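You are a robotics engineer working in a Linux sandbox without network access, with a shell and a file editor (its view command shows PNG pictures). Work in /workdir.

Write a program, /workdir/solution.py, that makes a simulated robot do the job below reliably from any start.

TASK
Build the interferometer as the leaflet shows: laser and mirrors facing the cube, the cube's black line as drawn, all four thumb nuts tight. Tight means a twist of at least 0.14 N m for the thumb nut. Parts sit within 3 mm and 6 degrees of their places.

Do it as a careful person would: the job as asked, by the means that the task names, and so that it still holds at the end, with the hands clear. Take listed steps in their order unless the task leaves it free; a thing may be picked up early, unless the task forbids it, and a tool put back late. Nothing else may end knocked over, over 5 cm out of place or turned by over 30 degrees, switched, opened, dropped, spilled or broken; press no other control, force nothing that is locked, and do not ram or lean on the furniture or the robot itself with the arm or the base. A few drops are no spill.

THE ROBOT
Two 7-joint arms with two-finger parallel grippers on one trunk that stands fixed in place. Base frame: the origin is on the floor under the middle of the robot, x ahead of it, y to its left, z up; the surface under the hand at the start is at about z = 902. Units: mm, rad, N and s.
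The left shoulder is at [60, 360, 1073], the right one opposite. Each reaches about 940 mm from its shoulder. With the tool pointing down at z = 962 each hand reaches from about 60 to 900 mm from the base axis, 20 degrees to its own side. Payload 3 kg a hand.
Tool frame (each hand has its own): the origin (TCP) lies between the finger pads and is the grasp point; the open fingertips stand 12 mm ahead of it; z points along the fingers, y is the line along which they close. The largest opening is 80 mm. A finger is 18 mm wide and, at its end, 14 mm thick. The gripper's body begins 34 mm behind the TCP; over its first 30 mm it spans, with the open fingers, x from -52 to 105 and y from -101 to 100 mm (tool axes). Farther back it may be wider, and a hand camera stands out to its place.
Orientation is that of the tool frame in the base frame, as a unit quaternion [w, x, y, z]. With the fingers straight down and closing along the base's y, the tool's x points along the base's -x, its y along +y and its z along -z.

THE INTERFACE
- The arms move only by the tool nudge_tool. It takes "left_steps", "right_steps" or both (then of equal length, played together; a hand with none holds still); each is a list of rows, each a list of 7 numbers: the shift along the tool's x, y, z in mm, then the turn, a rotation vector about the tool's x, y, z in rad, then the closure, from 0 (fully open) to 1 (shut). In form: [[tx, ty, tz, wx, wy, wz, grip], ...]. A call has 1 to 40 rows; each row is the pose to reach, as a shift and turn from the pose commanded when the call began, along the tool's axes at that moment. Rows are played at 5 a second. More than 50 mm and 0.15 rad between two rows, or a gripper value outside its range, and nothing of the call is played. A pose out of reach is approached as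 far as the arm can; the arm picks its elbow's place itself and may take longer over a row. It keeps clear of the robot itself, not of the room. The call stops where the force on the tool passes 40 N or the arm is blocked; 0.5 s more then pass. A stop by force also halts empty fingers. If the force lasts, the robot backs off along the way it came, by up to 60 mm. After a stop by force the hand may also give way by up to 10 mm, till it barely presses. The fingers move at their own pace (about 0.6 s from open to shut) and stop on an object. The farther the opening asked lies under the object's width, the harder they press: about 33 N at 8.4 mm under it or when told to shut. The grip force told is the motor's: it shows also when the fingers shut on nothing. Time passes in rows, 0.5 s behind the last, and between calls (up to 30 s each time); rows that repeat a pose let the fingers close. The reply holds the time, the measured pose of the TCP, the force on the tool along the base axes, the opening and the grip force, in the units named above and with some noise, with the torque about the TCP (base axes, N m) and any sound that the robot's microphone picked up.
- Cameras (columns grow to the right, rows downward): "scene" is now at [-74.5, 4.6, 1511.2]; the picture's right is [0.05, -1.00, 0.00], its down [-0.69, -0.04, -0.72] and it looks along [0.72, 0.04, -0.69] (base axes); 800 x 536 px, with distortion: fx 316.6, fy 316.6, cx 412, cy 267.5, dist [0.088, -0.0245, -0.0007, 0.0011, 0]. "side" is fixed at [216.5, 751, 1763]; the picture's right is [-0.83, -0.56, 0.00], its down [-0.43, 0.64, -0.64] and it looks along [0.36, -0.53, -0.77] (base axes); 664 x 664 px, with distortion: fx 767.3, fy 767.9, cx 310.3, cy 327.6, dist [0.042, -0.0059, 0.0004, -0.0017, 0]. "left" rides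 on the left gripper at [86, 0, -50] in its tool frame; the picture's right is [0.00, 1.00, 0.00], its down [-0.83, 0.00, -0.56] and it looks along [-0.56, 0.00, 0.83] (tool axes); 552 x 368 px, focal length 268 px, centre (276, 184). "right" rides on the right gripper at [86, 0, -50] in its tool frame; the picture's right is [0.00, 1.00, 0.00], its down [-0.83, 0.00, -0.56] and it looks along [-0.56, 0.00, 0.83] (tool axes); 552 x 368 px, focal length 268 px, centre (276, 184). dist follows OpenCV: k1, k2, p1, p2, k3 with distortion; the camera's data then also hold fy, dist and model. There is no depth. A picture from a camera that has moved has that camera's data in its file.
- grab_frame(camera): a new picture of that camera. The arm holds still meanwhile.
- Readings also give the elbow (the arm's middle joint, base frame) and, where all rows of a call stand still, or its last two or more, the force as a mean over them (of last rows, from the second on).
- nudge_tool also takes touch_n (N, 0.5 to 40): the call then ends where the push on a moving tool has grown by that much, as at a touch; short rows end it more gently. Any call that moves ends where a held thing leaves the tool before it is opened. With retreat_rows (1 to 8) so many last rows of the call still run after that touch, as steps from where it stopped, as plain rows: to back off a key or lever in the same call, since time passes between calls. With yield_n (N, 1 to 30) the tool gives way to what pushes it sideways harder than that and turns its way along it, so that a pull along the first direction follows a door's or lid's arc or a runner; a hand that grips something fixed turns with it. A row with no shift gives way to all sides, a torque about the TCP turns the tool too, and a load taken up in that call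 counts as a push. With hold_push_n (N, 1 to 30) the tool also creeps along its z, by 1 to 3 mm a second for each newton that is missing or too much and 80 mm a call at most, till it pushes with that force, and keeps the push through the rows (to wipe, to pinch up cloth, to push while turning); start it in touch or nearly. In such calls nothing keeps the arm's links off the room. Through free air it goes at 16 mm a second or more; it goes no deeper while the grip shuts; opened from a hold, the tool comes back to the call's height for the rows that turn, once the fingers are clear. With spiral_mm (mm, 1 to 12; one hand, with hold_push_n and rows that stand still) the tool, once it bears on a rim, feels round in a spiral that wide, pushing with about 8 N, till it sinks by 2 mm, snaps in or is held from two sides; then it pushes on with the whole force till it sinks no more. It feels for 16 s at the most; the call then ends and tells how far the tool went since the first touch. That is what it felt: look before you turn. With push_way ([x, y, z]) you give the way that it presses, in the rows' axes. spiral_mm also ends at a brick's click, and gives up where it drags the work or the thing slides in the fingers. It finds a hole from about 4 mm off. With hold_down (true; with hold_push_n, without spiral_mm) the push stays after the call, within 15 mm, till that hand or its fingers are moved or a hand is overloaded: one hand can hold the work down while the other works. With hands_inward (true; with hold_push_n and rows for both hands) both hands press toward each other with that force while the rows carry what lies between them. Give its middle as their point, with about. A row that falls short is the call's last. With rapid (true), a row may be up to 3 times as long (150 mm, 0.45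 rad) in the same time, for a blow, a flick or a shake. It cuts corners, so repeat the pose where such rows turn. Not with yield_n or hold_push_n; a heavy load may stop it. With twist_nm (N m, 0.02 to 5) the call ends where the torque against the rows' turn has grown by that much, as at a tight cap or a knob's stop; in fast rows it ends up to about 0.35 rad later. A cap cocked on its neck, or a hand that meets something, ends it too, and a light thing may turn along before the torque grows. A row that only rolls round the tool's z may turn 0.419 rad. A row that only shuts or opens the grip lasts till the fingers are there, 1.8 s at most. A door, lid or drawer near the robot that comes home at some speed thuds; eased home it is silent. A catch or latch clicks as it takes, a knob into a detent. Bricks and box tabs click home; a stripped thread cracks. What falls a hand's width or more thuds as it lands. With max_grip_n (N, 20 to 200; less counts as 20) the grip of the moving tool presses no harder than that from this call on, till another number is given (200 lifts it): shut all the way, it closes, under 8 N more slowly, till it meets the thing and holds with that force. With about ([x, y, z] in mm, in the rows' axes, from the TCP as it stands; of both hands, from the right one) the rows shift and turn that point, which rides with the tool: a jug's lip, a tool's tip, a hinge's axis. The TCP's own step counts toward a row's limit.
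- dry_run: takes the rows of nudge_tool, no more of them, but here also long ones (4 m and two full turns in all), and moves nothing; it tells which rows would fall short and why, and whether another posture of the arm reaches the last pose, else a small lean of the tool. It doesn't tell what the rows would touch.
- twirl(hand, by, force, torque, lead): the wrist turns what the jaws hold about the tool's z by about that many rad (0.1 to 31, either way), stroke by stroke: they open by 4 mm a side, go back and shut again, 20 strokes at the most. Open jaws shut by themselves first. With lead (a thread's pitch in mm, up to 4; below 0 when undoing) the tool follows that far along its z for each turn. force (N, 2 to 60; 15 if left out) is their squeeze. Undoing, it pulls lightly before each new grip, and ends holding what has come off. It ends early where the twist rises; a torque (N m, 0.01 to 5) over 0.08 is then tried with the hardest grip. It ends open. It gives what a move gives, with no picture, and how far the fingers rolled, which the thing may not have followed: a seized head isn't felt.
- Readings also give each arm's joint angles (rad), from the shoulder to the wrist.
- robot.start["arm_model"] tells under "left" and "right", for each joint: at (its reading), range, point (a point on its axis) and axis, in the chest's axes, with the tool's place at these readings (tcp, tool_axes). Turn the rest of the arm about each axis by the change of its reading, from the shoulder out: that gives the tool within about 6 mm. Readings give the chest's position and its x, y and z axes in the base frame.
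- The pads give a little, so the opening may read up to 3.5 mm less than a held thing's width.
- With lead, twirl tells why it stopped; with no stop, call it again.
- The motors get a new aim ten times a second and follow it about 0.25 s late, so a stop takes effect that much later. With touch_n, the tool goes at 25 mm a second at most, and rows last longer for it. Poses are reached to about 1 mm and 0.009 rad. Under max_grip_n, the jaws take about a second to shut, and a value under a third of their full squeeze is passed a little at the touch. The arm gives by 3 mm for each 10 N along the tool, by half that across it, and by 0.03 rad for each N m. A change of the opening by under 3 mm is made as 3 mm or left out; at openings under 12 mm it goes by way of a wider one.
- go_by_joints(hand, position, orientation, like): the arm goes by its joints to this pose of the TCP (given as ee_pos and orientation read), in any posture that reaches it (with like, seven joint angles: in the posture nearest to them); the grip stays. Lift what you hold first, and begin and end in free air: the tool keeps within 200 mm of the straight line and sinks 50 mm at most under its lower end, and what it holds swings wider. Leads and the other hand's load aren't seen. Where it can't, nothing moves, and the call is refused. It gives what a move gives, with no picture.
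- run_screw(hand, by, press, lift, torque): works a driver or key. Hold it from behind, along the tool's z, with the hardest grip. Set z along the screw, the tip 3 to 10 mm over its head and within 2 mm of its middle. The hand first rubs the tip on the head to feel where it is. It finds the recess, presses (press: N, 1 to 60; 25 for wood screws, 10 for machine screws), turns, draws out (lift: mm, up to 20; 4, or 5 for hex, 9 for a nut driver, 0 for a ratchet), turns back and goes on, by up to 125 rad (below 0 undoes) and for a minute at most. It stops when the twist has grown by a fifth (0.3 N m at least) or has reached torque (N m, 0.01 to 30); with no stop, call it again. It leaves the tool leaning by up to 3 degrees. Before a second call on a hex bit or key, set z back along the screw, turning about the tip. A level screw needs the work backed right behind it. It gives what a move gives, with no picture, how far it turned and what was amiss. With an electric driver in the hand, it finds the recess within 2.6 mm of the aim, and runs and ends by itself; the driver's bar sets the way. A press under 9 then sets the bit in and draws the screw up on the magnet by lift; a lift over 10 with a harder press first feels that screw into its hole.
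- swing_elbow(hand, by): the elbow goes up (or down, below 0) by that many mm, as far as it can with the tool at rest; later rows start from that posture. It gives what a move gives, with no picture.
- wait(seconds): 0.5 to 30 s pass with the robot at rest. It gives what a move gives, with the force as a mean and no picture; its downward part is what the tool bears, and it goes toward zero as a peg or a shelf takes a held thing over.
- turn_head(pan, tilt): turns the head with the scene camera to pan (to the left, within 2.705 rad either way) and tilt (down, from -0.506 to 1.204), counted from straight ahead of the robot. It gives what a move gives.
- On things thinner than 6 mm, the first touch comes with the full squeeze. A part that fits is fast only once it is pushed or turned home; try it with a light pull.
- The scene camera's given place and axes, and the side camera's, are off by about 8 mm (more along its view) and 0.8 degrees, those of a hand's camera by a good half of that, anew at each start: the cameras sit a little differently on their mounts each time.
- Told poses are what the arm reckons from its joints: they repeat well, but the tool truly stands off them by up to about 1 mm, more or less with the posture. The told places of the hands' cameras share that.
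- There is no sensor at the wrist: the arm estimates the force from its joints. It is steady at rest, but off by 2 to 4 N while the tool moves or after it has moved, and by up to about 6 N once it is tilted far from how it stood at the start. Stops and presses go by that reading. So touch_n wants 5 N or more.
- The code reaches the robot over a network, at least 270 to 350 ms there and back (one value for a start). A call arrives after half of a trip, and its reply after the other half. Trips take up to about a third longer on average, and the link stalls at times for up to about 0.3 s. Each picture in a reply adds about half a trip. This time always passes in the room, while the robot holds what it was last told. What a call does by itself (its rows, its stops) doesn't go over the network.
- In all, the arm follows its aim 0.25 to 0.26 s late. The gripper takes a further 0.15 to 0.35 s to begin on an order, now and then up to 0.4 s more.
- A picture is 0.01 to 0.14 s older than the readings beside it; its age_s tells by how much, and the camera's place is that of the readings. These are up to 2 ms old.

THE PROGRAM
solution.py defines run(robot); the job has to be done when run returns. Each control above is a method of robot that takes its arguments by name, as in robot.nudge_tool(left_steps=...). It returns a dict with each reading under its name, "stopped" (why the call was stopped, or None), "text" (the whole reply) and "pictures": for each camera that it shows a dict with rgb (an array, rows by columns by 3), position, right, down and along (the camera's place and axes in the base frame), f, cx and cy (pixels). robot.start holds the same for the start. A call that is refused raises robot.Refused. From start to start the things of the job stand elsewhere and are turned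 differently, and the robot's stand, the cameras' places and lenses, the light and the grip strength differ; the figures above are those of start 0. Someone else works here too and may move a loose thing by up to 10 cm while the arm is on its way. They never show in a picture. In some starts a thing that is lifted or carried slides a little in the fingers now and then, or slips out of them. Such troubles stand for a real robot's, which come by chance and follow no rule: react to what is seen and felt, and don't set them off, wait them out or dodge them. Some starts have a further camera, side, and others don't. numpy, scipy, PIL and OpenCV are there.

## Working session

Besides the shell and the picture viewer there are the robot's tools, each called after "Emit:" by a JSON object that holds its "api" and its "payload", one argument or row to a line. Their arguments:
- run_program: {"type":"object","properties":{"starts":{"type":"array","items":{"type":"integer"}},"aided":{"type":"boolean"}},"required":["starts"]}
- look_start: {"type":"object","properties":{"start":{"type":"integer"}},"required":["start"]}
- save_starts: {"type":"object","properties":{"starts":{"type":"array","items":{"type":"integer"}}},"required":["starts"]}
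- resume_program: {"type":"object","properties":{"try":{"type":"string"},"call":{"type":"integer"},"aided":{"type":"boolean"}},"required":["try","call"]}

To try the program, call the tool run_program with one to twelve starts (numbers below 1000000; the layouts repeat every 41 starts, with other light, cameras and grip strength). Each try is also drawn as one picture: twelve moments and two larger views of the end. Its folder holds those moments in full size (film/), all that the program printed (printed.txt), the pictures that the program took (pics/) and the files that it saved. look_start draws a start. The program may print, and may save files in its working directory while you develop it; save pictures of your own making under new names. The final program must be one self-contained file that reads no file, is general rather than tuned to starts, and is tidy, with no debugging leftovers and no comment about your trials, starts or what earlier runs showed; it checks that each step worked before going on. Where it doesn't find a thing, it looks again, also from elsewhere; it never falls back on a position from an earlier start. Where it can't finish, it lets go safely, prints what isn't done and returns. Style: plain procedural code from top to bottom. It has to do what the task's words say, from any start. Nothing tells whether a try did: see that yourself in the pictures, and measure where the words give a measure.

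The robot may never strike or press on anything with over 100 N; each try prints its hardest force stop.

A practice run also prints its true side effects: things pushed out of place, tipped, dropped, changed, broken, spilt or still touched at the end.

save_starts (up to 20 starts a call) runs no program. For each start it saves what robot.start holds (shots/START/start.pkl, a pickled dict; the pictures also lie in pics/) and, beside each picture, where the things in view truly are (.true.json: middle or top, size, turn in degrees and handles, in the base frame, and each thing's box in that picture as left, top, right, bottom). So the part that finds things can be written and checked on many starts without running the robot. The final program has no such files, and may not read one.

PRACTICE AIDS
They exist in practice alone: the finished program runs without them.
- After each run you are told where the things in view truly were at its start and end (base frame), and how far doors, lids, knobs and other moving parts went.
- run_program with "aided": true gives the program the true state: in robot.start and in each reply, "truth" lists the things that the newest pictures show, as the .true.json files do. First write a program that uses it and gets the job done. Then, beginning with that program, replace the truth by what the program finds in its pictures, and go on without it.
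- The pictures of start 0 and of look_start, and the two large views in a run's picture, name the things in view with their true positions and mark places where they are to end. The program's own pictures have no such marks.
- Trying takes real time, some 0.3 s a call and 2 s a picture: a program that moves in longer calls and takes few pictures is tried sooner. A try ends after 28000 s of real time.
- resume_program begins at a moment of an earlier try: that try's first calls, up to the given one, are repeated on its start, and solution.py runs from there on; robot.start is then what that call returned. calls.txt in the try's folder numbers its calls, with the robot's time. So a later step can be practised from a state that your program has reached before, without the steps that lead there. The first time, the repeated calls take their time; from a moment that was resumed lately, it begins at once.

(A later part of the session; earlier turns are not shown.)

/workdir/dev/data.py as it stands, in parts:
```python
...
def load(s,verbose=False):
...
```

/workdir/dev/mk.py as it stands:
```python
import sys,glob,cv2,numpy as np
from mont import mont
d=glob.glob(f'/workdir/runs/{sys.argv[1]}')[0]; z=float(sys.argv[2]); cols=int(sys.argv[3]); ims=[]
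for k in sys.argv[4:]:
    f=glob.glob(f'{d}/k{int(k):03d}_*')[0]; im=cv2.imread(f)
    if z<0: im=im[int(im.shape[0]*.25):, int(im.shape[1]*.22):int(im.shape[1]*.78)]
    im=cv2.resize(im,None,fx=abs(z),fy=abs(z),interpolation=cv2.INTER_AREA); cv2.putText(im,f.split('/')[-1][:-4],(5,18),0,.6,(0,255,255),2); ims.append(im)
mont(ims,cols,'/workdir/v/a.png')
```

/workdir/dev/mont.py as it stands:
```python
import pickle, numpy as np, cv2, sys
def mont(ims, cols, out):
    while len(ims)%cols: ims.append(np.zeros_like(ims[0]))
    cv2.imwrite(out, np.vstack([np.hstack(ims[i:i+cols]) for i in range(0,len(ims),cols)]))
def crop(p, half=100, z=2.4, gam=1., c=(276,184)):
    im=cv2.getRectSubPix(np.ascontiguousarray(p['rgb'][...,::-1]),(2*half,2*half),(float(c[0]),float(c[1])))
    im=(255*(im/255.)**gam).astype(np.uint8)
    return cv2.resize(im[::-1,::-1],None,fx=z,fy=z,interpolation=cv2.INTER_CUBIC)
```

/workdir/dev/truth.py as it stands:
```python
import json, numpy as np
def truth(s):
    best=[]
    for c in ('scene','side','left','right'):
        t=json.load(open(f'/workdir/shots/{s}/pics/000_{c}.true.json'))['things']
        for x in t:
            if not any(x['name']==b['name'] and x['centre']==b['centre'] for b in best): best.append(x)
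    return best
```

```bash
cd /workdir; cut -c1-190 runs/025_start27/log.txt | sed 's/  */ /g' | head -130
```

```text
scene 0.85
plate left 0.83 [687.4 64.6 902.6 -0.1 -0. 1.1]
plate right 0.91 [686.1 62.7 902.6 -0. -0. 0.1]
rack 1.58 [0.64 0.79 0.87]
 ways 0.0 [-0. 0. 19. 31.] [31] green
 found laser head 0.76 [189.6 298.4 -12.8 0.7 0.9 -33.9]
 found cell mount 0.75 [-195.6 -18.6 -12.7 -0.7 0.8 62. ]
 found laser riser 0.9 [-245.7 136.3 -12.3 0.4 0.4 3. ]
 found cell mount 0.81 [ -92.8 -427.9 -11.7 0.7 -2.3 125.1]
 found prism table 0.92 [-187.2 448.1 -12.6 -0.5 -0.4 157.5]
 found clamp bridge 0.76 [-197. 240.6 -12.4 -0.6 0.9 139.6]
 found viewing screen 0.69 [-57.1 452.9 -10.8 -0.3 -0.3 171.8]
 found thumb nut 0.9 [ -12. -248.6 -10.5 1.2 -1.5 -4.5]
 found thumb nut 0.91 [-200.3 -369.7 -11.3 -1.8 0. 7.3]
 found thumb nut 0.9 [ -71.3 -258.4 -10.3 1. -0.7 -3.2]
 found thumb nut 0.89 [-243.3 -274.7 -11.3 -0.9 -0.5 -2.8]
 review orange 0.46 484.0
 found lens holder 0.76 [ 68.4 290.6 -11.8 -1.2 -0.3 135.7]
 ways 0.0 [ 2. 2. 53. 53.] [53] white
 found splitter cube 0.81 [-78.8 293.8 -9.4 0.1 -0.9 160.5]
0 cell mount left True 0.74 48.0 [-28.75 0. 22.75] tilts [1. 0.] 
 fit 14 0.75 363.0 [-2.5 -0.1 -0.4 0.6 -1.1 0.2]
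 fit 15 0.78 606.0 [-0.1 -0.3 0.2 -0.5 0.1 0.2]
TROUBLE (0,): the cell mount is not where it should be 69 [-209.2 -46.8 10.4] [-177.5 -437.7 329. ]
 found cell mount 0.77 [-193.7 -18.3 -12.5 0.1 0. 62.3]
0 cell mount left True 0.94 48.0 [-28.75 0. 22.75] tilts [0. 0.] 
 fit 17 0.71 322.0 [ 3. 0.2 -0.4 -0.6 -0.5 -0.3]
 fit 18 0.67 465.0 [ 0.4 0.1 -0.2 0.2 -0. -0. ]
 held 48.0 0.65 118.0 [-0.6 0.5 0. -0. -0.9 0.1]
 held 47.9 0.68 118.0 [-0.2 0.1 -0.5 0.1 1.2 0. ]
 held 47.9 0.7 116.0 [-0.1 -0. 0. -0. 0.9 0. ]
 target 20 0.41 355.0 [ 1.61 0.68 -1.19] [ 0. 0. 0. 0. -0. 0.]
 lower stopped in row 16 (left hand): the force on the tool changed by as much as was asked; the commanded pose now lies on the row's line, as far along as the tool got 12.82 [4.9, -0.6, -
 SPIRAL 9.82 None 6]
stops so far: 1, the hardest at 40 N [-1.29 0.55 9.93] [ 3. 1.1 -0.2 0.1 0.2 -0.6]
 gap -0.08 [-8.9, -4.0, 8.7]
 fit 21 0.71 291.0 [ 2.7 1.1 -0.2 -0.1 -0. -0.8]
TROUBLE (0,): the cell mount does not sit right 116 [80.7 5.6 77.8] [-177.6 -437.7 329.1]
0 cell mount left True 0.77 48.0 [-28.75 0. 22.75] tilts [0. 0.] 
 fit 22 0.74 294.0 [ 0.2 0.2 -0. 0.1 -0.1 0.1]
 fit 23 0.72 418.0 [-0.1 0. 0.4 0. 0.4 0.1]
 held 47.9 0.7 95.0 [-0.1 0.6 0. 0.1 -0.1 -0.1]
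 held 47.9 0.7 117.0 [-0.1 0.1 0.1 0.2 0.5 -0.1]
 held 47.9 0.73 117.0 [-0.1 -0. 0.1 0.1 0.3 -0.1]
 target 25 0.39 342.0 [ 1.24 0.64 -0.55] [ 0. 0. 0. 0. -0. 0.]
 lower stopped in row 19 (left hand): the force on the tool changed by as much as was asked; the commanded pose now lies on the row's line, as far along as the tool got 10.8 [3.3, -1.1, 0.
 SPIRAL 7.8 stopped in row 2 (left hand): it sank and bears again, or is held from two sides; the commanded pose is now the measured one 6]
stops so far: 1, the hardest at 40 N
stopped in row 2 (left hand): it sank and bears again, or is held from two sides; the commanded pose is now the measured one [-0.1 -0.2 -0.1] [ 1.9 0.5 7.7 0.1 0.3 -0. ]
 lower stopped in row 5 (left hand): the force on the tool changed by as much as was asked; the commanded pose now lies on the row's line, as far along as the tool got 10.8 [-0.9, -0.1, 0.
 gap 7.8 [-0.9, -0.1, 0.8]
 held 47.9 0.58 112.0 [-0.3 -0.2 -0.2 0.2 -0.4 -0.1]
 held 47.9 0.73 127.0 [ 0.5 0. 0.9 0.1 -7.6 -0.3]
 held 47.9 0.81 124.0 [ 0.9 -0. 0.7 -0.1 -8. -0.5]
 held 47.9 0.8 125.0 [ 0.8 -0. 0.8 -0.1 -7.8 -0.5]
 held 47.9 0.74 129.0 [ 0.3 0.1 1.1 0.2 -7.5 -0.3]
 held 47.9 0.82 125.0 [ 0.9 -0. 0.7 -0.2 -8. -0.5]
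 held 47.9 0.72 132.0 [ 0.2 0.1 1.2 0.3 -7.4 -0.2]
 held 47.9 0.74 130.0 [ 0.3 0.1 1.1 0.2 -7.4 -0.2]
 SLID 26 0.82 [ 0.9 -0. 0.7 -0.2 -8. -0.5]
 held 47.9 0.82 126.0 [ 0.1 -0. -0. -0. -0.1 -0.2]
 target 27 0.44 356.0 [ 0.57 0.85 -0.43] [ 0. 0. 0. 0. -0. 0.]
 gap -0.07 [5.1, 2.7, -0.1]
 fit 28 0.71 302.0 [ 1.6 0.6 -1.1 -0. -0.7 0.3]
1 cell mount right True 0.73 48.0 [-28.75 0. 22.75] tilts [2. 0.] 
 fit 29 0.87 356.0 [-0.6 -1.5 0.6 0.1 -0.4 -0.5]
 fit 30 0.82 566.0 [-0.1 -0.1 0.2 -0.4 -0.2 0.1]
 held 47.9 0.79 190.0 [-0. -0.2 -0.1 -0.2 0.1 -0.2]
 held 47.9 0.34 190.0 [-0.1 0. 0.1 0. 0.2 0. ]
 held 47.9 0.36 190.0 [-0.3 0.1 0.5 -0.1 0.3 0.1]
 held 47.9 0.79 326.0 [-3.7 -0.1 25. 0.3 -0.7 0.1]
 held 47.9 0.8 326.0 [-3.7 -0.1 25. 0.3 -0.7 0.1]
 held 47.9 0.79 326.0 [-3.7 -0.1 25. 0.3 -0.6 0.1]
 held 47.9 0.79 326.0 [-3.7 -0.1 25. 0.3 -0.6 0.1]
 held 47.9 0.8 326.0 [-3.7 -0.1 25. 0.3 -0.7 0.1]
 held 47.9 0.79 326.0 [-3.7 -0.1 25. 0.3 -0.6 0.1]
 SLID 32 0.8 [-3.7 -0.1 25. 0.3 -0.7 0.1]
 held 47.9 0.79 326.0 [-0.1 -0. 0. 0. 0.1 0.1]
 target 33 0.92 312.0 [-0.95 1.65 -0.04] [ 0. 0. 0. -0. 0. -0.]
 gap 0.03 [0.3, -1.6, 1.2]
 fit 34 0.84 338.0 [ 0. -0.3 -0.3 -0.1 -0.4 0.2]
2 thumb nut left True 1.23 22.0 [-3.78 0. 21.9 ] tilts [15. 15.] 
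 fit 35 0.4 127.0 [ 1. 2. -0.2 -0.6 0.7 0.4]
TROUBLE (2,): the thumb nut is not where it should be 179 [ -14.8 -246.6 84.9] [-175.9 -440.7 330.3]
 review red 0.91 330.0
 review brass 0.89 302.0
 review blue 0.79 342.0
 found thumb nut 0.96 [ -11.4 -248.6 -12. 0.5 0.7 -2.4]
2 thumb nut left True 1.32 22.0 [-3.78 0. 21.9 ] tilts [14. 15.] 
 fit 37 0.42 124.0 [-0.5 0.9 -0.1 -0. -1.4 0.2]
TROUBLE (2,): the thumb nut is not where it should be 195 [ -11.4 -245. 85. ] [-177.4 -439.8 330.5]
 review red 0.93 352.0
 review brass 0.81 300.0
 review blue 0.73 340.0
 found thumb nut 1.0 [ -11.5 -248.5 -12.1 1.2 0.6 1.1]
2 thumb nut left True 1.56 22.0 [-4.15 0. 21.77] tilts [21. 23.] 
 fit 39 0.91 107.0 [ 1.5 0.4 -0.2 -0.3 -0.4 0.1]
 lower stopped in row 24 (left hand): the force on the tool changed by as much as was asked; the commanded pose now lies on the row's line, as far along as the tool got 5.59 [-2.0, 1.4, 1.
TROUBLE (2,): the thumb nut is not where it should be 212 [ -13. -247.4 15.1] [-176.3 -440.7 330. ]
 review red 0.89 347.0
 review brass 0.9 303.0
 review blue 0.8 341.0
 found thumb nut 0.96 [ -11.1 -248.7 -11.9 0.3 -0. -1.7]
2 thumb nut left True 1.64 22.0 [-3.78 0. 21.9 ] tilts [15. 15.] 
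 fit 41 0.33 125.0 [ 0.5 -0. 0. -0.3 -1.3 -0.1]
TROUBLE (2,): the thumb nut is not where it should be 227 [ -13.8 -246.2 85.8] [-176.3 -440.3 330. ]
 review red 0.89 341.0
 review brass 0.9 299.0
 review blue 0.74 341.0
 found thumb nut 0.98 [ -11.5 -248.6 -11.9 1. 0.7 0.1]
2 thumb nut right True 1.71 22.0 [ 4.15 0. 21.77] tilts [21. 23.] 
 fit 43 0.44 129.0 [-2.2 0.6 0.3 -0.1 -0.4 -0. ]
TROUBLE (2,): the thumb nut is not where it should be 241 [-180. 364. 330.3] [-200. -373. 84.5]
 review brass 0.79 233.0
 found thumb nut 0.94 [-197.8 -369.1 -14.2 0.7 0.1 -2. ]
2 thumb nut right True 1.72 22.0 [ 5.46 0. 21.77] tilts [22. 23.] 
 fit 45 0.9 108.0 [-1.7 -2.4 -0.3 0.8 -0.1 0.8]
TROUBLE (2,): the thumb nut is not where it should be 256 [-180.2 364.2 330.4] [ -68.4 -254.8 14. ]
 review brass 0.92 342.0
 found thumb nut 0.96 [ -69.8 -257.9 -11.6 0.9 0.1 0.3]
2 thumb nut left True 1.72 22.0 [-3.78 0. 21.9 ] tilts [14. 15.] 
 fit 47 0.33 127.0 [-0.2 0.7 -0.2 -0.6 0.8 0. ]
TROUBLE (2,): the thumb nut is not where it should be 270 [ -11.9 -244.7 84.4] [-176.5 -439.9 330.1]
 review red 0.9 345.0
 review brass 0.92 301.0
 review blue 0.73 346.0
 found thumb nut 0.98 [ -11.8 -248.8 -11.8 1.1 1.1 1.5]
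2 thumb nut right True 1.72 22.0 [ 5.46 0. 21.77] tilts [22. 23.] 
 fit 49 0.89 107.0 [-1.2 -0.6 0.2 0.2 -0.7 -0.1]
 lower stopped in row 24 (right hand): the force on the tool changed by as much as was asked; the commanded pose now lies on the row's line, as far along as the tool got 3.94 [0.3, -2.0, 1
```

```bash
cd /workdir/dev; python3 mk.py 025_start27 0.7 2 35 39 43 45; cp ../v/a.png ../v/b.png; python3 mk.py 025_start27 0.7 2 15 20 21 25; cut -c1-170 ../runs/025_start27/log.txt | sed 's/  */ /g' | tail -n +131 | grep -v "review\|found" | cut -c1-140
```

```text
TROUBLE (2,): the thumb nut is not where it should be 285 [-180.3 364.3 331.5] [-195.8 -366.2 11.8]
2 thumb nut right True 1.72 22.0 [ 5.46 0. 21.77] tilts [21. 23.] 
 fit 51 0.94 107.0 [-1.4 -0.8 0.1 -0.4 0.2 -0. ]
 lower stopped in row 24 (right hand): the force on the tool changed by as much as was asked; the commanded pose now lies on the row's line,
TROUBLE (2,): the thumb nut is not where it should be 300 [-180.2 364.3 331.5] [ -9.7 -245.8 14.1]
2 thumb nut right True 1.72 22.0 [ 5.46 0. 21.77] tilts [22. 23.] 
 fit 53 0.89 107.0 [-1.6 -1.1 0. 0.3 -0.7 0.1]
 lower stopped in row 24 (right hand): the force on the tool changed by as much as was asked; the commanded pose now lies on the row's line,
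TROUBLE (2,): the thumb nut is not where it should be 315 [-180.3 364.3 331.5] [-198.2 -365.2 11.9]
2 thumb nut right True 1.72 22.0 [ 5.46 0. 21.77] tilts [22. 23.] 
 fit 55 0.95 108.0 [-1.2 -0.6 0.2 0.7 -0.4 0.1]
 lower stopped in row 24 (right hand): the force on the tool changed by as much as was asked; the commanded pose now lies on the row's line,
TROUBLE (2,): the thumb nut is not where it should be 330 [-180.2 364.3 331.5] [-194.4 -366.2 12. ]
2 thumb nut right True 1.73 22.0 [ 4.15 0. 21.77] tilts [23. 23.] 
 fit 57 0.43 128.0 [-2.4 0.6 -0. -0.5 0.5 0.1]
TROUBLE (2,): the thumb nut is not where it should be 342 [-180.2 364.4 331.5] [ -71.1 -261.8 84.9]
2 thumb nut right True 1.72 22.0 [ 5.46 0. 21.77] tilts [21. 23.] 
 fit 59 0.96 107.0 [-1.7 -1.1 0.3 0.3 0.4 0.3]
 lower stopped in row 24 (right hand): the force on the tool changed by as much as was asked; the commanded pose now lies on the row's line,
TROUBLE (2,): the thumb nut is not where it should be 356 [-180.2 364.3 331.5] [ -69.6 -254.1 13.6]
2 thumb nut right True 1.73 22.0 [ 5.46 0. 21.77] tilts [22. 23.] 
 fit 61 0.88 108.0 [-1.7 -0.1 -0.2 -0.6 0.3 0.1]
 lower stopped in row 24 (right hand): the force on the tool changed by as much as was asked; the commanded pose now lies on the row's line,
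TROUBLE (2,): the thumb nut is not where it should be 371 [-180.2 364.3 331.5] [ -66.8 -255.9 13.7]
2 thumb nut right True 1.73 22.0 [ 5.46 0. 21.77] tilts [21. 23.] 
 fit 63 0.95 107.0 [-2. -0. 0.3 -0.2 -0. -0. ]
 lower stopped in row 24 (right hand): the force on the tool changed by as much as was asked; the commanded pose now lies on the row's line,
TROUBLE (2,): the thumb nut is not where it should be 385 [-180.3 364.3 331.5] [-194.3 -368.1 11.9]
2 thumb nut right True 1.73 22.0 [ 4.15 0. 21.77] tilts [22. 23.] 
 fit 65 0.47 129.0 [-0.5 1.1 -0.2 1. -0.5 0.2]
TROUBLE (2,): the thumb nut is not where it should be 396 [-180.2 364.3 331.6] [-197.1 -372.6 84.2]
2 thumb nut right True 1.73 22.0 [ 5.46 0. 21.77] tilts [23. 23.] 
 fit 67 0.85 108.0 [-2.3 -3. -0.2 -0.2 -1.4 4.8]
 lower stopped in row 24 (right hand): the force on the tool changed by as much as was asked; the commanded pose now lies on the row's line,
 fit 68 0.75 227.0 [ 0.2 -0.1 0.2 0.1 -0.7 -3. ]
 held 21.1 0.64 93.0 [-0.3 -0.3 -0.1 -0. -0.1 -0. ]
 held 21.1 0.57 94.0 [-0.1 -0.1 -0. -0. 0.2 -0. ]
 held 21.1 0.63 95.0 [-0. -0. 0.2 -0.1 0.2 -0. ]
 target 70 0.89 104.0 [0.74 0.98 0.1 ] [ 0. -0. 0. -0. -0. 0.]
 lower stopped in row 14 (right hand): the force on the tool changed by as much as was asked; the commanded pose now lies on the row's line,
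 gap 6.21 [1.3, -1.5, 2.6]
 fit 71 0.91 108.0 [-0.5 -0.2 0.1 -0.3 -0.2 0. ]
 strokes left 1.2 11.44
 target 72 0.45 69.0 [-1.47 -1. -1.98] [ 0. 0. 0. 0. -0. 0.]
TROUBLE (2,): the fingers do not get round the nut 445 [124.7 -1.8 34.1] [-176.4 -440. 331.6]
 strokes left 1.2 11.44
 target 73 0.52 67.0 [-0.99 -0.08 -1.74] [ 0. 0. 0. 0. -0. 0.]
TROUBLE (2,): the fingers do not get round the nut 452 [125.9 -0.9 33.9] [-176.5 -440. 331.6]
 strokes left 1.2 11.44
 target 74 0.51 68.0 [-1.31 -0.22 -1.48] [ 0. 0. 0. 0. -0. 0.]
 lower stopped in row 16 (left hand): the force on the tool changed by as much as was asked; the commanded pose now lies on the row's line, 
TROUBLE (2,): the fingers do not get round the nut 458 [125.7 -1.4 33.8] [-176.4 -440. 331.6]
```

View /workdir/v/b.png

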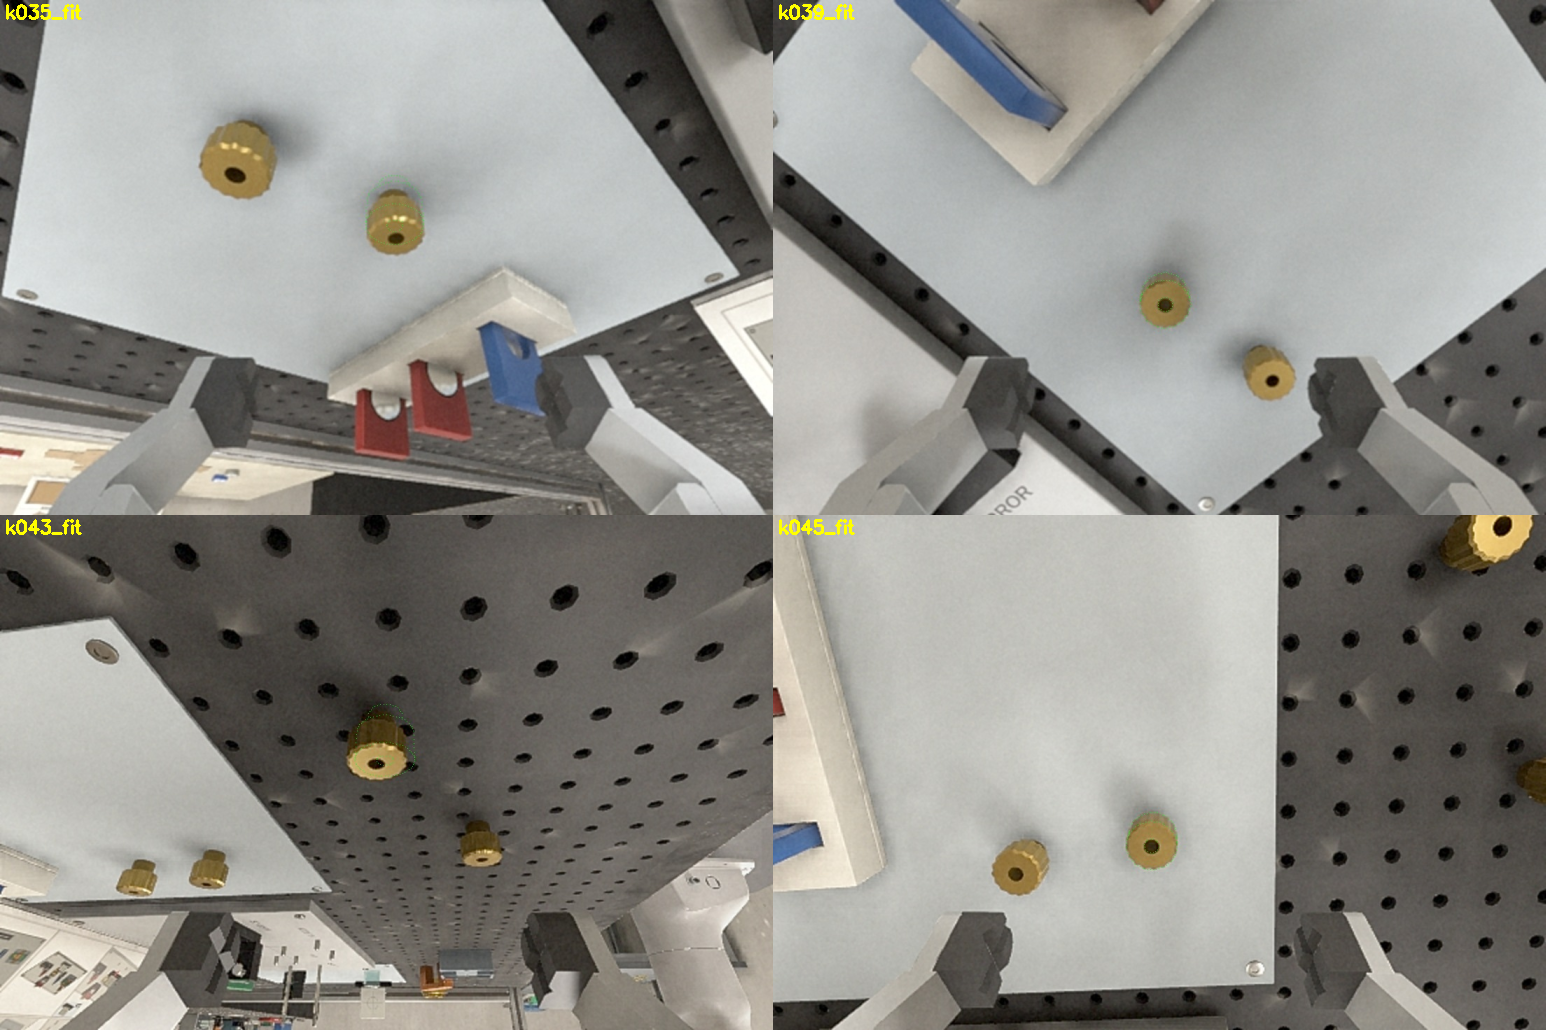

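View /workdir/v/a.png

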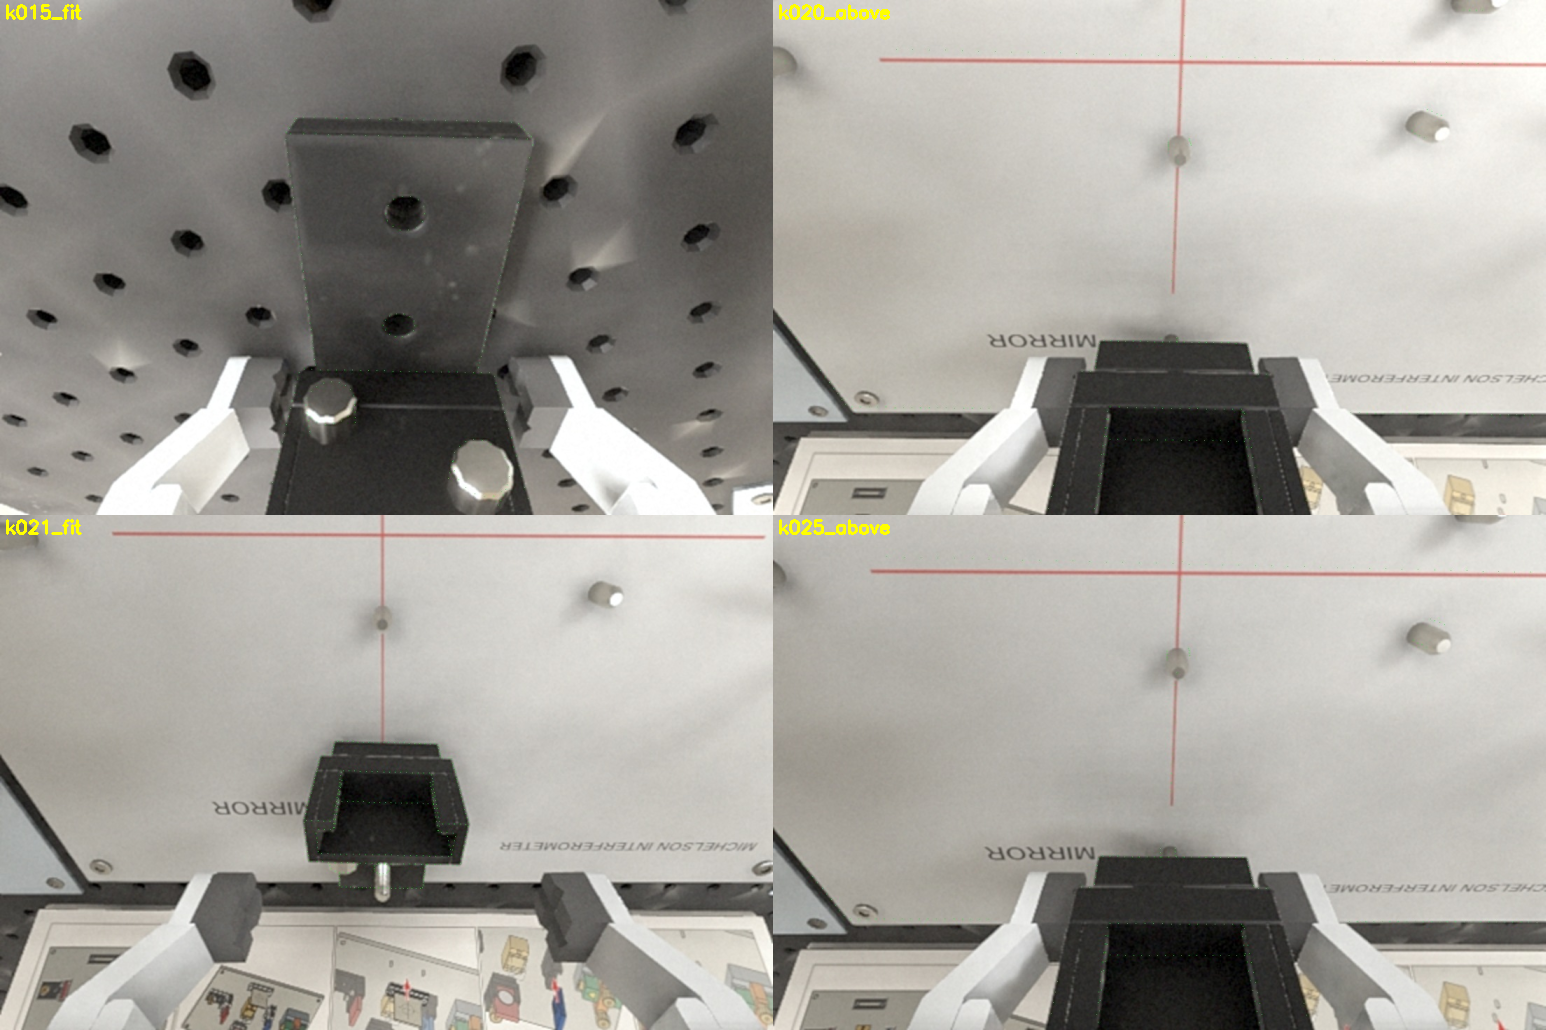

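```bash
cd /workdir; for d in runs/02[1-5]_start*; do echo "$(basename $d) $(grep '^scene\|^plate' $d/log.txt | sed 's/  */ /g' | tr '\n' '|')"; done; cat dev/t24.py; cat dev/replay.py
```

```text
021_start0 scene 0.83|plate right 0.94 [585. -37.4 911.7 0. 0. -0.1]|plate left 0.97 [585.1 -36.4 911.7 0.1 0. -0.4]|
021_start2 scene 0.88|plate right 0.98 [584.1 -36.8 912.7 -0. 0. -0.1]|plate left 0.97 [584.7 -37.3 912.7 0. -0. -0.1]|
021_start3 scene 0.75|plate left 0.91 [633.6 113.1 912.2 -0. 0.1 -0.3]|plate right 0.89 [634.6 112.7 912.2 0. -0.1 0.2]|
021_start5 scene 0.9|plate right 0.96 [684.1 -37.2 913.2 -0. 0. -0.4]|plate left 0.94 [684.5 -37.2 913.2 0.1 -0. 0.2]|
022_start6 scene 0.83|plate right 0.97 [585.3 -36.8 909.8 -0.1 0. 0. ]|plate left 0.98 [585.3 -37.1 909.8 0. -0. 0.1]|
022_start8 scene 0.81|plate right 0.96 [634.5 -37.6 912.9 -0.1 0. -0.3]|plate left 0.97 [634.5 -37.2 912.9 0. 0. -0.1]|
023_start14 scene 0.8|plate right 0.88 [684.7 -86.5 910.2 0. -0. -0.3]|plate left 0.95 [685. -86.8 910.2 0.1 -0. -0.4]|
023_start23 scene 0.8|plate left 0.94 [634.5 12. 913. 0.1 -0.1 -0.2]|plate right 0.9 [633.3 12.9 913. -0. 0.1 -0.1]|
023_start28 scene 0.89|plate left 0.96 [685. 12.7 912.2 -0. -0. 0. ]|plate right 0.97 [684.9 13.6 912.3 0.1 -0. 0. ]|
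023_start4 scene 0.85|plate right 0.98 [635. -86.8 911.2 0.1 0. -0.1]|plate left 0.92 [635.2 -87.1 911.2 0.1 -0. 0.3]|
023_start6 scene 0.83|plate right 0.96 [584.9 -36.7 911. 0. -0. 0.1]|plate left 0.98 [585.2 -37.1 911. -0. -0. -0. ]|
023_start8 scene 0.81|plate right 0.96 [634.5 -37.4 913. -0.1 -0. -0.4]|plate left 0.97 [634.5 -37.4 912.9 -0. 0. 0.1]|
024_start1 scene 0.86|plate right 0.97 [634.7 -86.8 911.4 -0. 0. -0.3]|plate left 0.96 [635. -87.2 911.4 0. 0. 0.4]|
024_start10 scene 0.87|plate right 0.98 [584.2 -37. 910.8 -0.1 0.1 -0.1]|plate left 0.95 [585. -37.3 910.8 -0. 0. 0.1]|
024_start11 scene 0.83|plate left 0.96 [585.2 12.9 911.7 0. -0.1 0.3]|plate right 0.95 [584.9 12.7 911.7 -0.1 -0. 0.1]|
024_start12 scene 0.82|plate right 0.95 [ 584.9 -136.8 913.1 -0. -0.1 -0. ]|plate left 0.95 [ 583.8 -137.4 913. 0. 0. -0.2]|
024_start13 scene 0.88|plate left 0.95 [584.4 62.6 912.1 0. 0. -0. ]|plate right 0.93 [584.4 63.1 912.1 -0.1 -0.1 0.1]|
024_start15 scene 0.86|plate right 0.96 [584.9 -37. 912.3 -0. -0. -0.1]|plate left 0.97 [584.3 -36.5 912.3 -0. 0.2 0.3]|
024_start16 scene 0.86|plate right 0.95 [684.3 -86.9 913.6 -0. 0. -0.3]|plate left 0.96 [684.7 -88. 913.5 -0.1 0. 0.3]|
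024_start17 scene 0.88|plate left 0.93 [585.2 62.9 912.6 -0. -0. -0.1]|plate right 0.96 [584.7 62.9 912.6 -0.1 -0. 0.2]|
024_start18 scene 0.88|plate right 0.98 [684.6 -36.9 912.9 -0.1 0.1 -0.1]|plate left 0.9 [684.8 -37.5 912.9 0. -0.1 0.3]|
024_start23 scene 0.8|plate left 0.93 [634.5 11.9 912.7 0.1 -0. -0.1]|plate right 0.9 [633.3 12.8 912.6 -0.1 0. 0. ]|
024_start7 scene 0.85|plate left 0.96 [684.7 12.8 912.5 0. 0.1 0.1]|plate right 0.95 [684.4 12.8 912.5 -0.1 0. 0.2]|
024_start9 scene 0.88|plate right 0.95 [584.6 -36.8 912. -0. -0. 0. ]|plate left 0.93 [585.2 -37.6 912.1 -0. -0. -0.3]|
025_start19 scene 0.83|plate left 0.97 [584.8 62.4 911.9 0. 0. 0.1]|plate right 0.96 [584.9 62.8 911.9 -0. -0.1 0.2]|
025_start20 scene 0.81|plate right 0.98 [634.7 -36.7 912.2 -0. 0. -0.2]|plate left 0.97 [635. -36.8 912.2 0.1 -0. -0.1]|
025_start21 scene 0.86|plate left 0.96 [584.4 62.7 911.4 0. 0.1 -0. ]|plate right 0.95 [584.8 62.4 911.5 -0.1 -0. 0.2]|
025_start22 scene 0.82|plate left 0.95 [634.1 12.6 912.2 0.1 0. -0.1]|plate right 0.91 [633.8 12.9 912.2 -0. 0. 0. ]|
025_start24 scene 0.85|plate right 0.97 [634.4 -87. 912. -0. 0.1 -0.1]|plate left 0.93 [634.6 -87.4 912. 0. -0. -0.2]|
025_start25 scene 0.84|plate left 0.94 [584.5 12.8 912.2 0.1 0. -0.5]|plate right 0.97 [584.6 13. 912.2 0.1 0. -0.3]|
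025_start26 scene 0.86|plate right 0.98 [634.8 -87.4 912.5 -0.1 0.1 0.1]|plate left 0.96 [634.8 -87.8 912.5 -0. -0. 0.2]|
025_start27 scene 0.85|plate left 0.83 [687.4 64.6 902.6 -0.1 -0. 1.1]|plate right 0.91 [686.1 62.7 902.6 -0. -0. 0.1]|
025_start29 scene 0.87|plate left 0.98 [633.9 113.2 912.3 0.1 0.2 -0.1]|plate right 0.95 [634.1 113.2 912.3 -0. 0. -0. ]|
025_start41 scene 0.84|plate right 0.97 [584.6 -37. 911.9 -0. 0. -0.2]|plate left 0.91 [584.7 -37.4 911.9 -0. 0. 0. ]|
025_start43 scene 0.84|plate right 0.98 [584.8 -37.4 911. -0. 0.1 -0. ]|plate left 0.91 [584.8 -36.7 911.1 0. 0. -0.2]|
025_start44 scene 0.8|plate left 0.97 [634.9 112.6 911.9 0. 0. -0. ]|plate right 0.97 [635. 112.5 911.9 -0. 0. 0.2]|
"""replay the survey of tries"""
from replay import *
import time
def survey_views(name):
    d,files,ws=open_run(name); load(ws[0]); first=int(ws[0].split('/w')[-1][:4])
    V=[view_of(f) for c,f in sorted(files.items()) if c<=first and 'scene' not in f]
    world['rack']=None; new_things(); return V,int(name.split('start')[1])%41
if __name__=='__main__':
  for name in sys.argv[1:]:
    V,s=survey_views(name); T=true_things(s); t0=time.time()
    examine(find_blobs(V,surroundings()),V,'standing'); out=[]
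    for t in world['things']:
        if t['pose'] is None: out.append('MISSING '+t['kind']); continue
        X=t['pose']; m=t['model']
        e=min((norm((X-Y)[:3,3]),abs(np.degrees(wrap(yaw_of(X)-yaw_of(Y),2*np.pi/m['turns'])))) for k,Y,_ in T if k==t['kind'])
        if e[0]>3.5 or (e[1]>3 and m['turns']<9) or X[2,2]<.99: out.append('%s e%.1f %.1f up%.2f'%(t['kind'],*e,X[2,2]))
    print(name,len(V),round(time.time()-t0),out,flush=True)
"""views of a try, rebuilt from its pictures"""
from data import *
import core, glob, json, re, os
class R: pass
def open_run(name):
    d=glob.glob(f'/workdir/runs/{name}')[0]; n=int(d.split('start')[1])%41
    grabs=[int(l.split()[0]) for l in open(d+'/calls.txt') if 'grab_frame' in l]
    files=sorted((f for f in glob.glob(d+'/pics/*.png') if not os.path.basename(f).startswith('000')),key=lambda f:int(os.path.basename(f).split('_')[0]))
    assert len(files)==len(grabs),(len(files),len(grabs))
    return d,dict(zip(grabs,files)),sorted(glob.glob(d+'/w*.pkl'))
def load(p):
    r=R(); r.start={}; load_world(r,p)
    for t in world['things']:
        if 'in rack' not in t: t['in rack']=t['slot'] is not None
TOLD=frame(np.array([[0,1,0],[-.829,0,-.559],[-.559,0,.829]]).T,(86,0,-50))
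def view_of(f,width=80):
    pic=json.load(open(f[:-3]+'json')); pic['rgb']=cv2.imread(f)[...,::-1]; hand=f.split('_')[-1][:-4]
    pose=told_camera(pic)@inv(world['told'][hand] if 'told' in world else TOLD)
    return make_view(pic,pose@world['mount'][hand],[(finger_model(width),pose)],hand=hand,tool=pose)
```

```bash
cd /workdir; cat dev/data.py; python3 - <<'P'
import json,glob,numpy as np
for s in ('025_start27','025_start29'):
    for f in sorted(glob.glob(f'/workdir/runs/{s}/pics/*_[lr]*.json'))[:26]:
        d=json.load(open(f)); print(s,f.split('/')[-1],d['position'],d['along'])
P
cd dev; python3 - <<'P'
import cv2,glob
from mont import mont
fs=sorted(glob.glob('../runs/025_start27/pics/*_left.png'))[1:7]
ims=[]
for f in fs:
    im=cv2.imread(f); cv2.putText(im,f.split('/')[-1][:-4],(5,18),0,.6,(0,255,255),2); ims.append(im)
mont(ims,3,'../v/a.png')
P
```

```text
import sys; sys.path.insert(0,'/workdir/dev')
from core import *
import pickle, glob
from mont import mont
from truth import truth
np.set_printoptions(precision=2,suppress=True,linewidth=170)
def load(s,verbose=False):
    d=pickle.load(open(sorted(glob.glob(f'/workdir/runs/00[89]_start{s}/data.pkl'))[-1],'rb'))
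    world.update(plate=d['guess'],mount=d['mount'],things=[],rack=None)
    V=[]
    for v in d['views']:
        V.append(make_view(dict(rgb=cv2.imdecode(v['png'],1),f=268.,cx=276,cy=184),v['tool']@world['mount'][v['hand']],[(finger_model(80),v['tool'])],hand=v['hand'],tool=v['tool'],tag=v['tag']))
    for h in HANDS:
        m0=world['mount'][h]; cal=[v for v in V if v['hand']==h and v['tag']=='cal']
        if h=='left': world['plate']=guess_plate(cal,world['plate'],48)[1]
        sup=fit_plate(h,cal)
        if verbose: print(s,h,'support %.2f'%sup,frame_to_twist(world['plate'])*[1,1,1,1e3,1e3,1e3],frame_to_twist(inv(m0)@world['mount'][h])*[1,1,1,1e3,1e3,1e3])
    for v in V:
        v['camera']=v['tool']@world['mount'][v['hand']]
    return V,d
STARTS=[1,2,5,7,9,13,14,20,28]

def cached(s):
    import os
    f=f'/tmp/cache{s}.pkl'
    if not os.path.exists(f):
        V,d=load(s); pickle.dump((V,d['scene'],world['plate'],world['mount']),open(f,'wb'))
    V,sc,pl,m=pickle.load(open(f,'rb')); world.update(plate=pl,mount=m,things=[],rack=None)
    for v in V: v['screens']=v['screens'][:1]
    world['leaflet']=pl@BEHIND_PLATE
    return V,sc
def true_things(s):
    out=[]
    for t in truth(s):
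        X=upright(*t['centre'][:2],t['centre'][2]-MODELS[t['name']]['middle'][2],np.radians(t['yaw']))
        if t['name']=='laser head': X=X@upright(-4,0,0)
        out.append((t['name'],X,t['tilt']))
    return out
def overlay(v,items,z=1,gam=.6):
    im=cv2.resize((255*(v['rgb'][...,::-1]/255.)**gam).astype(np.uint8),None,fx=z,fy=z,interpolation=cv2.INTER_CUBIC)
    for m,X in items:
        rows=visible_edges(m,X,v)
        for q in (project(v,carry(inv(v['camera'])@X,rows[:,:3]))+.5)*z-.5: im[int(round(q[1])),int(round(q[0]))]=(0,255,0)
    return im
def new_things():
    world['things']=[]
    for kind,*_ in STEPS:
        slot = RACK_SLOTS[kind][len(missing(kind))] if kind in RACK_SLOTS else None
        world['things'].append({'kind': kind, 'model': MODELS[kind], 'slot': slot, 'in rack': slot is not None, 'tight': False})
        forget(world['things'][-1], world['plate'][:3, 3])
025_start27 000_left.json [445.7, 288.1, 1273.8] [0.563, -0.0019, -0.8265]
025_start27 000_right.json [395.2, -235.0, 1267.4] [0.5617, -0.0014, -0.8273]
025_start27 004_left.json [592.8, 146.2, 1229.3] [0.3599, -0.1455, -0.9216]
025_start27 006_left.json [676.7, 191.1, 1180.8] [0.028, -0.3885, -0.9211]
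025_start27 009_left.json [587.9, 62.5, 1180.7] [0.4389, 0.1954, -0.8771]
025_start27 011_left.json [582.1, 184.6, 1073.3] [0.4826, -0.5286, -0.6984]
025_start27 014_left.json [673.6, 141.0, 1111.7] [-0.0978, -0.1754, -0.9796]
025_start27 020_left.json [406.9, 227.8, 1192.6] [0.2844, -0.0499, -0.9574]
025_start27 023_left.json [398.6, 478.0, 1191.7] [0.2931, 0.0415, -0.9552]
025_start27 025_left.json [590.2, 512.0, 1190.9] [0.2902, 0.0432, -0.956]
025_start27 028_left.json [611.8, 351.3, 1193.2] [0.2913, -0.0042, -0.9566]
025_start27 030_left.json [709.6, 383.4, 1162.0] [0.5593, -0.0001, -0.8291]
025_start27 033_left.json [681.1, 525.8, 1145.9] [0.6392, 0.0715, -0.7657]
025_start27 037_right.json [569.3, -0.3, 1193.3] [0.4571, 0.3195, -0.83]
025_start27 039_right.json [719.9, -66.2, 1134.3] [-0.0891, 0.6363, -0.7662]
025_start27 042_right.json [570.6, 116.5, 1160.1] [0.5449, -0.1085, -0.8315]
025_start27 044_right.json [614.4, -48.1, 1064.3] [0.3908, 0.5974, -0.7003]
025_start27 047_right.json [704.3, 77.7, 1099.9] [-0.2076, 0.2103, -0.9553]
025_start27 052_right.json [420.8, -57.4, 1195.6] [0.2789, 0.0869, -0.9564]
025_start27 055_right.json [419.1, -315.4, 1195.7] [0.2904, 0.0207, -0.9567]
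025_start27 059_right.json [608.2, -343.0, 1196.1] [0.2934, 0.0028, -0.956]
025_start27 061_right.json [628.3, -178.8, 1197.4] [0.2889, 0.0404, -0.9566]
025_start27 064_right.json [698.9, -217.0, 1154.6] [0.6358, 0.0636, -0.7692]
025_start27 067_right.json [698.2, -361.9, 1155.2] [0.6386, 0.0017, -0.7696]
025_start27 073_left.json [581.6, 425.3, 1137.9] [0.1362, -0.3626, -0.9219]
025_start27 077_left.json [575.3, 287.5, 1136.8] [0.1416, 0.3603, -0.922]
025_start29 000_left.json [368.2, 303.6, 1317.5] [0.5602, -0.001, -0.8284]
025_start29 000_right.json [433.8, -129.1, 1283.6] [0.5623, -0.0005, -0.827]
025_start29 004_left.json [573.9, 169.1, 1236.6] [0.2726, -0.1082, -0.956]
025_start29 006_left.json [624.0, 225.7, 1181.2] [0.0433, -0.3792, -0.9244]
025_start29 010_left.json [542.3, 97.0, 1181.0] [0.4287, 0.2076, -0.8793]
025_start29 012_left.json [529.5, 216.7, 1073.1] [0.5015, -0.5152, -0.6951]
025_start29 016_left.json [622.4, 175.8, 1111.5] [-0.0875, -0.1747, -0.9807]
025_start29 021_left.json [361.8, 274.0, 1187.3] [0.2863, -0.0321, -0.9576]
025_start29 024_left.json [363.5, 526.7, 1186.8] [0.2857, 0.0656, -0.9561]
025_start29 026_left.json [553.8, 558.8, 1186.2] [0.2847, 0.0518, -0.9572]
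025_start29 029_left.json [571.2, 395.5, 1187.2] [0.2968, 0.0129, -0.9548]
025_start29 031_left.json [699.2, 424.1, 1169.9] [0.4739, 0.0153, -0.8805]
025_start29 034_left.json [674.8, 568.7, 1159.3] [0.5523, 0.08, -0.8298]
025_start29 038_right.json [522.8, 35.5, 1203.3] [0.4302, 0.3612, -0.8273]
025_start29 040_right.json [676.1, 7.3, 1160.6] [-0.1353, 0.5418, -0.8296]
025_start29 043_right.json [515.8, 153.0, 1168.2] [0.5626, -0.0558, -0.8249]
025_start29 045_right.json [570.5, -7.9, 1074.1] [0.3319, 0.6335, -0.699]
025_start29 048_right.json [669.8, 113.9, 1104.0] [-0.2948, 0.2509, -0.922]
025_start29 053_right.json [361.8, -14.3, 1193.6] [0.2728, 0.1153, -0.9552]
025_start29 056_right.json [358.5, -269.3, 1194.0] [0.2895, 0.0373, -0.9564]
025_start29 072_right.json [547.9, -295.1, 1192.9] [0.293, 0.0174, -0.9559]
025_start29 074_right.json [568.3, -132.8, 1193.1] [0.2834, 0.0608, -0.957]
025_start29 080_right.json [668.8, -170.0, 1164.6] [0.5526, 0.0753, -0.8301]
025_start29 083_right.json [692.3, -314.6, 1175.5] [0.4831, 0.0166, -0.8755]
025_start29 100_left.json [408.5, 165.7, 1046.1] [0.3169, -0.4527, -0.8334]
025_start29 104_left.json [409.0, 164.6, 971.0] [0.3257, -0.4705, -0.8201]
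```

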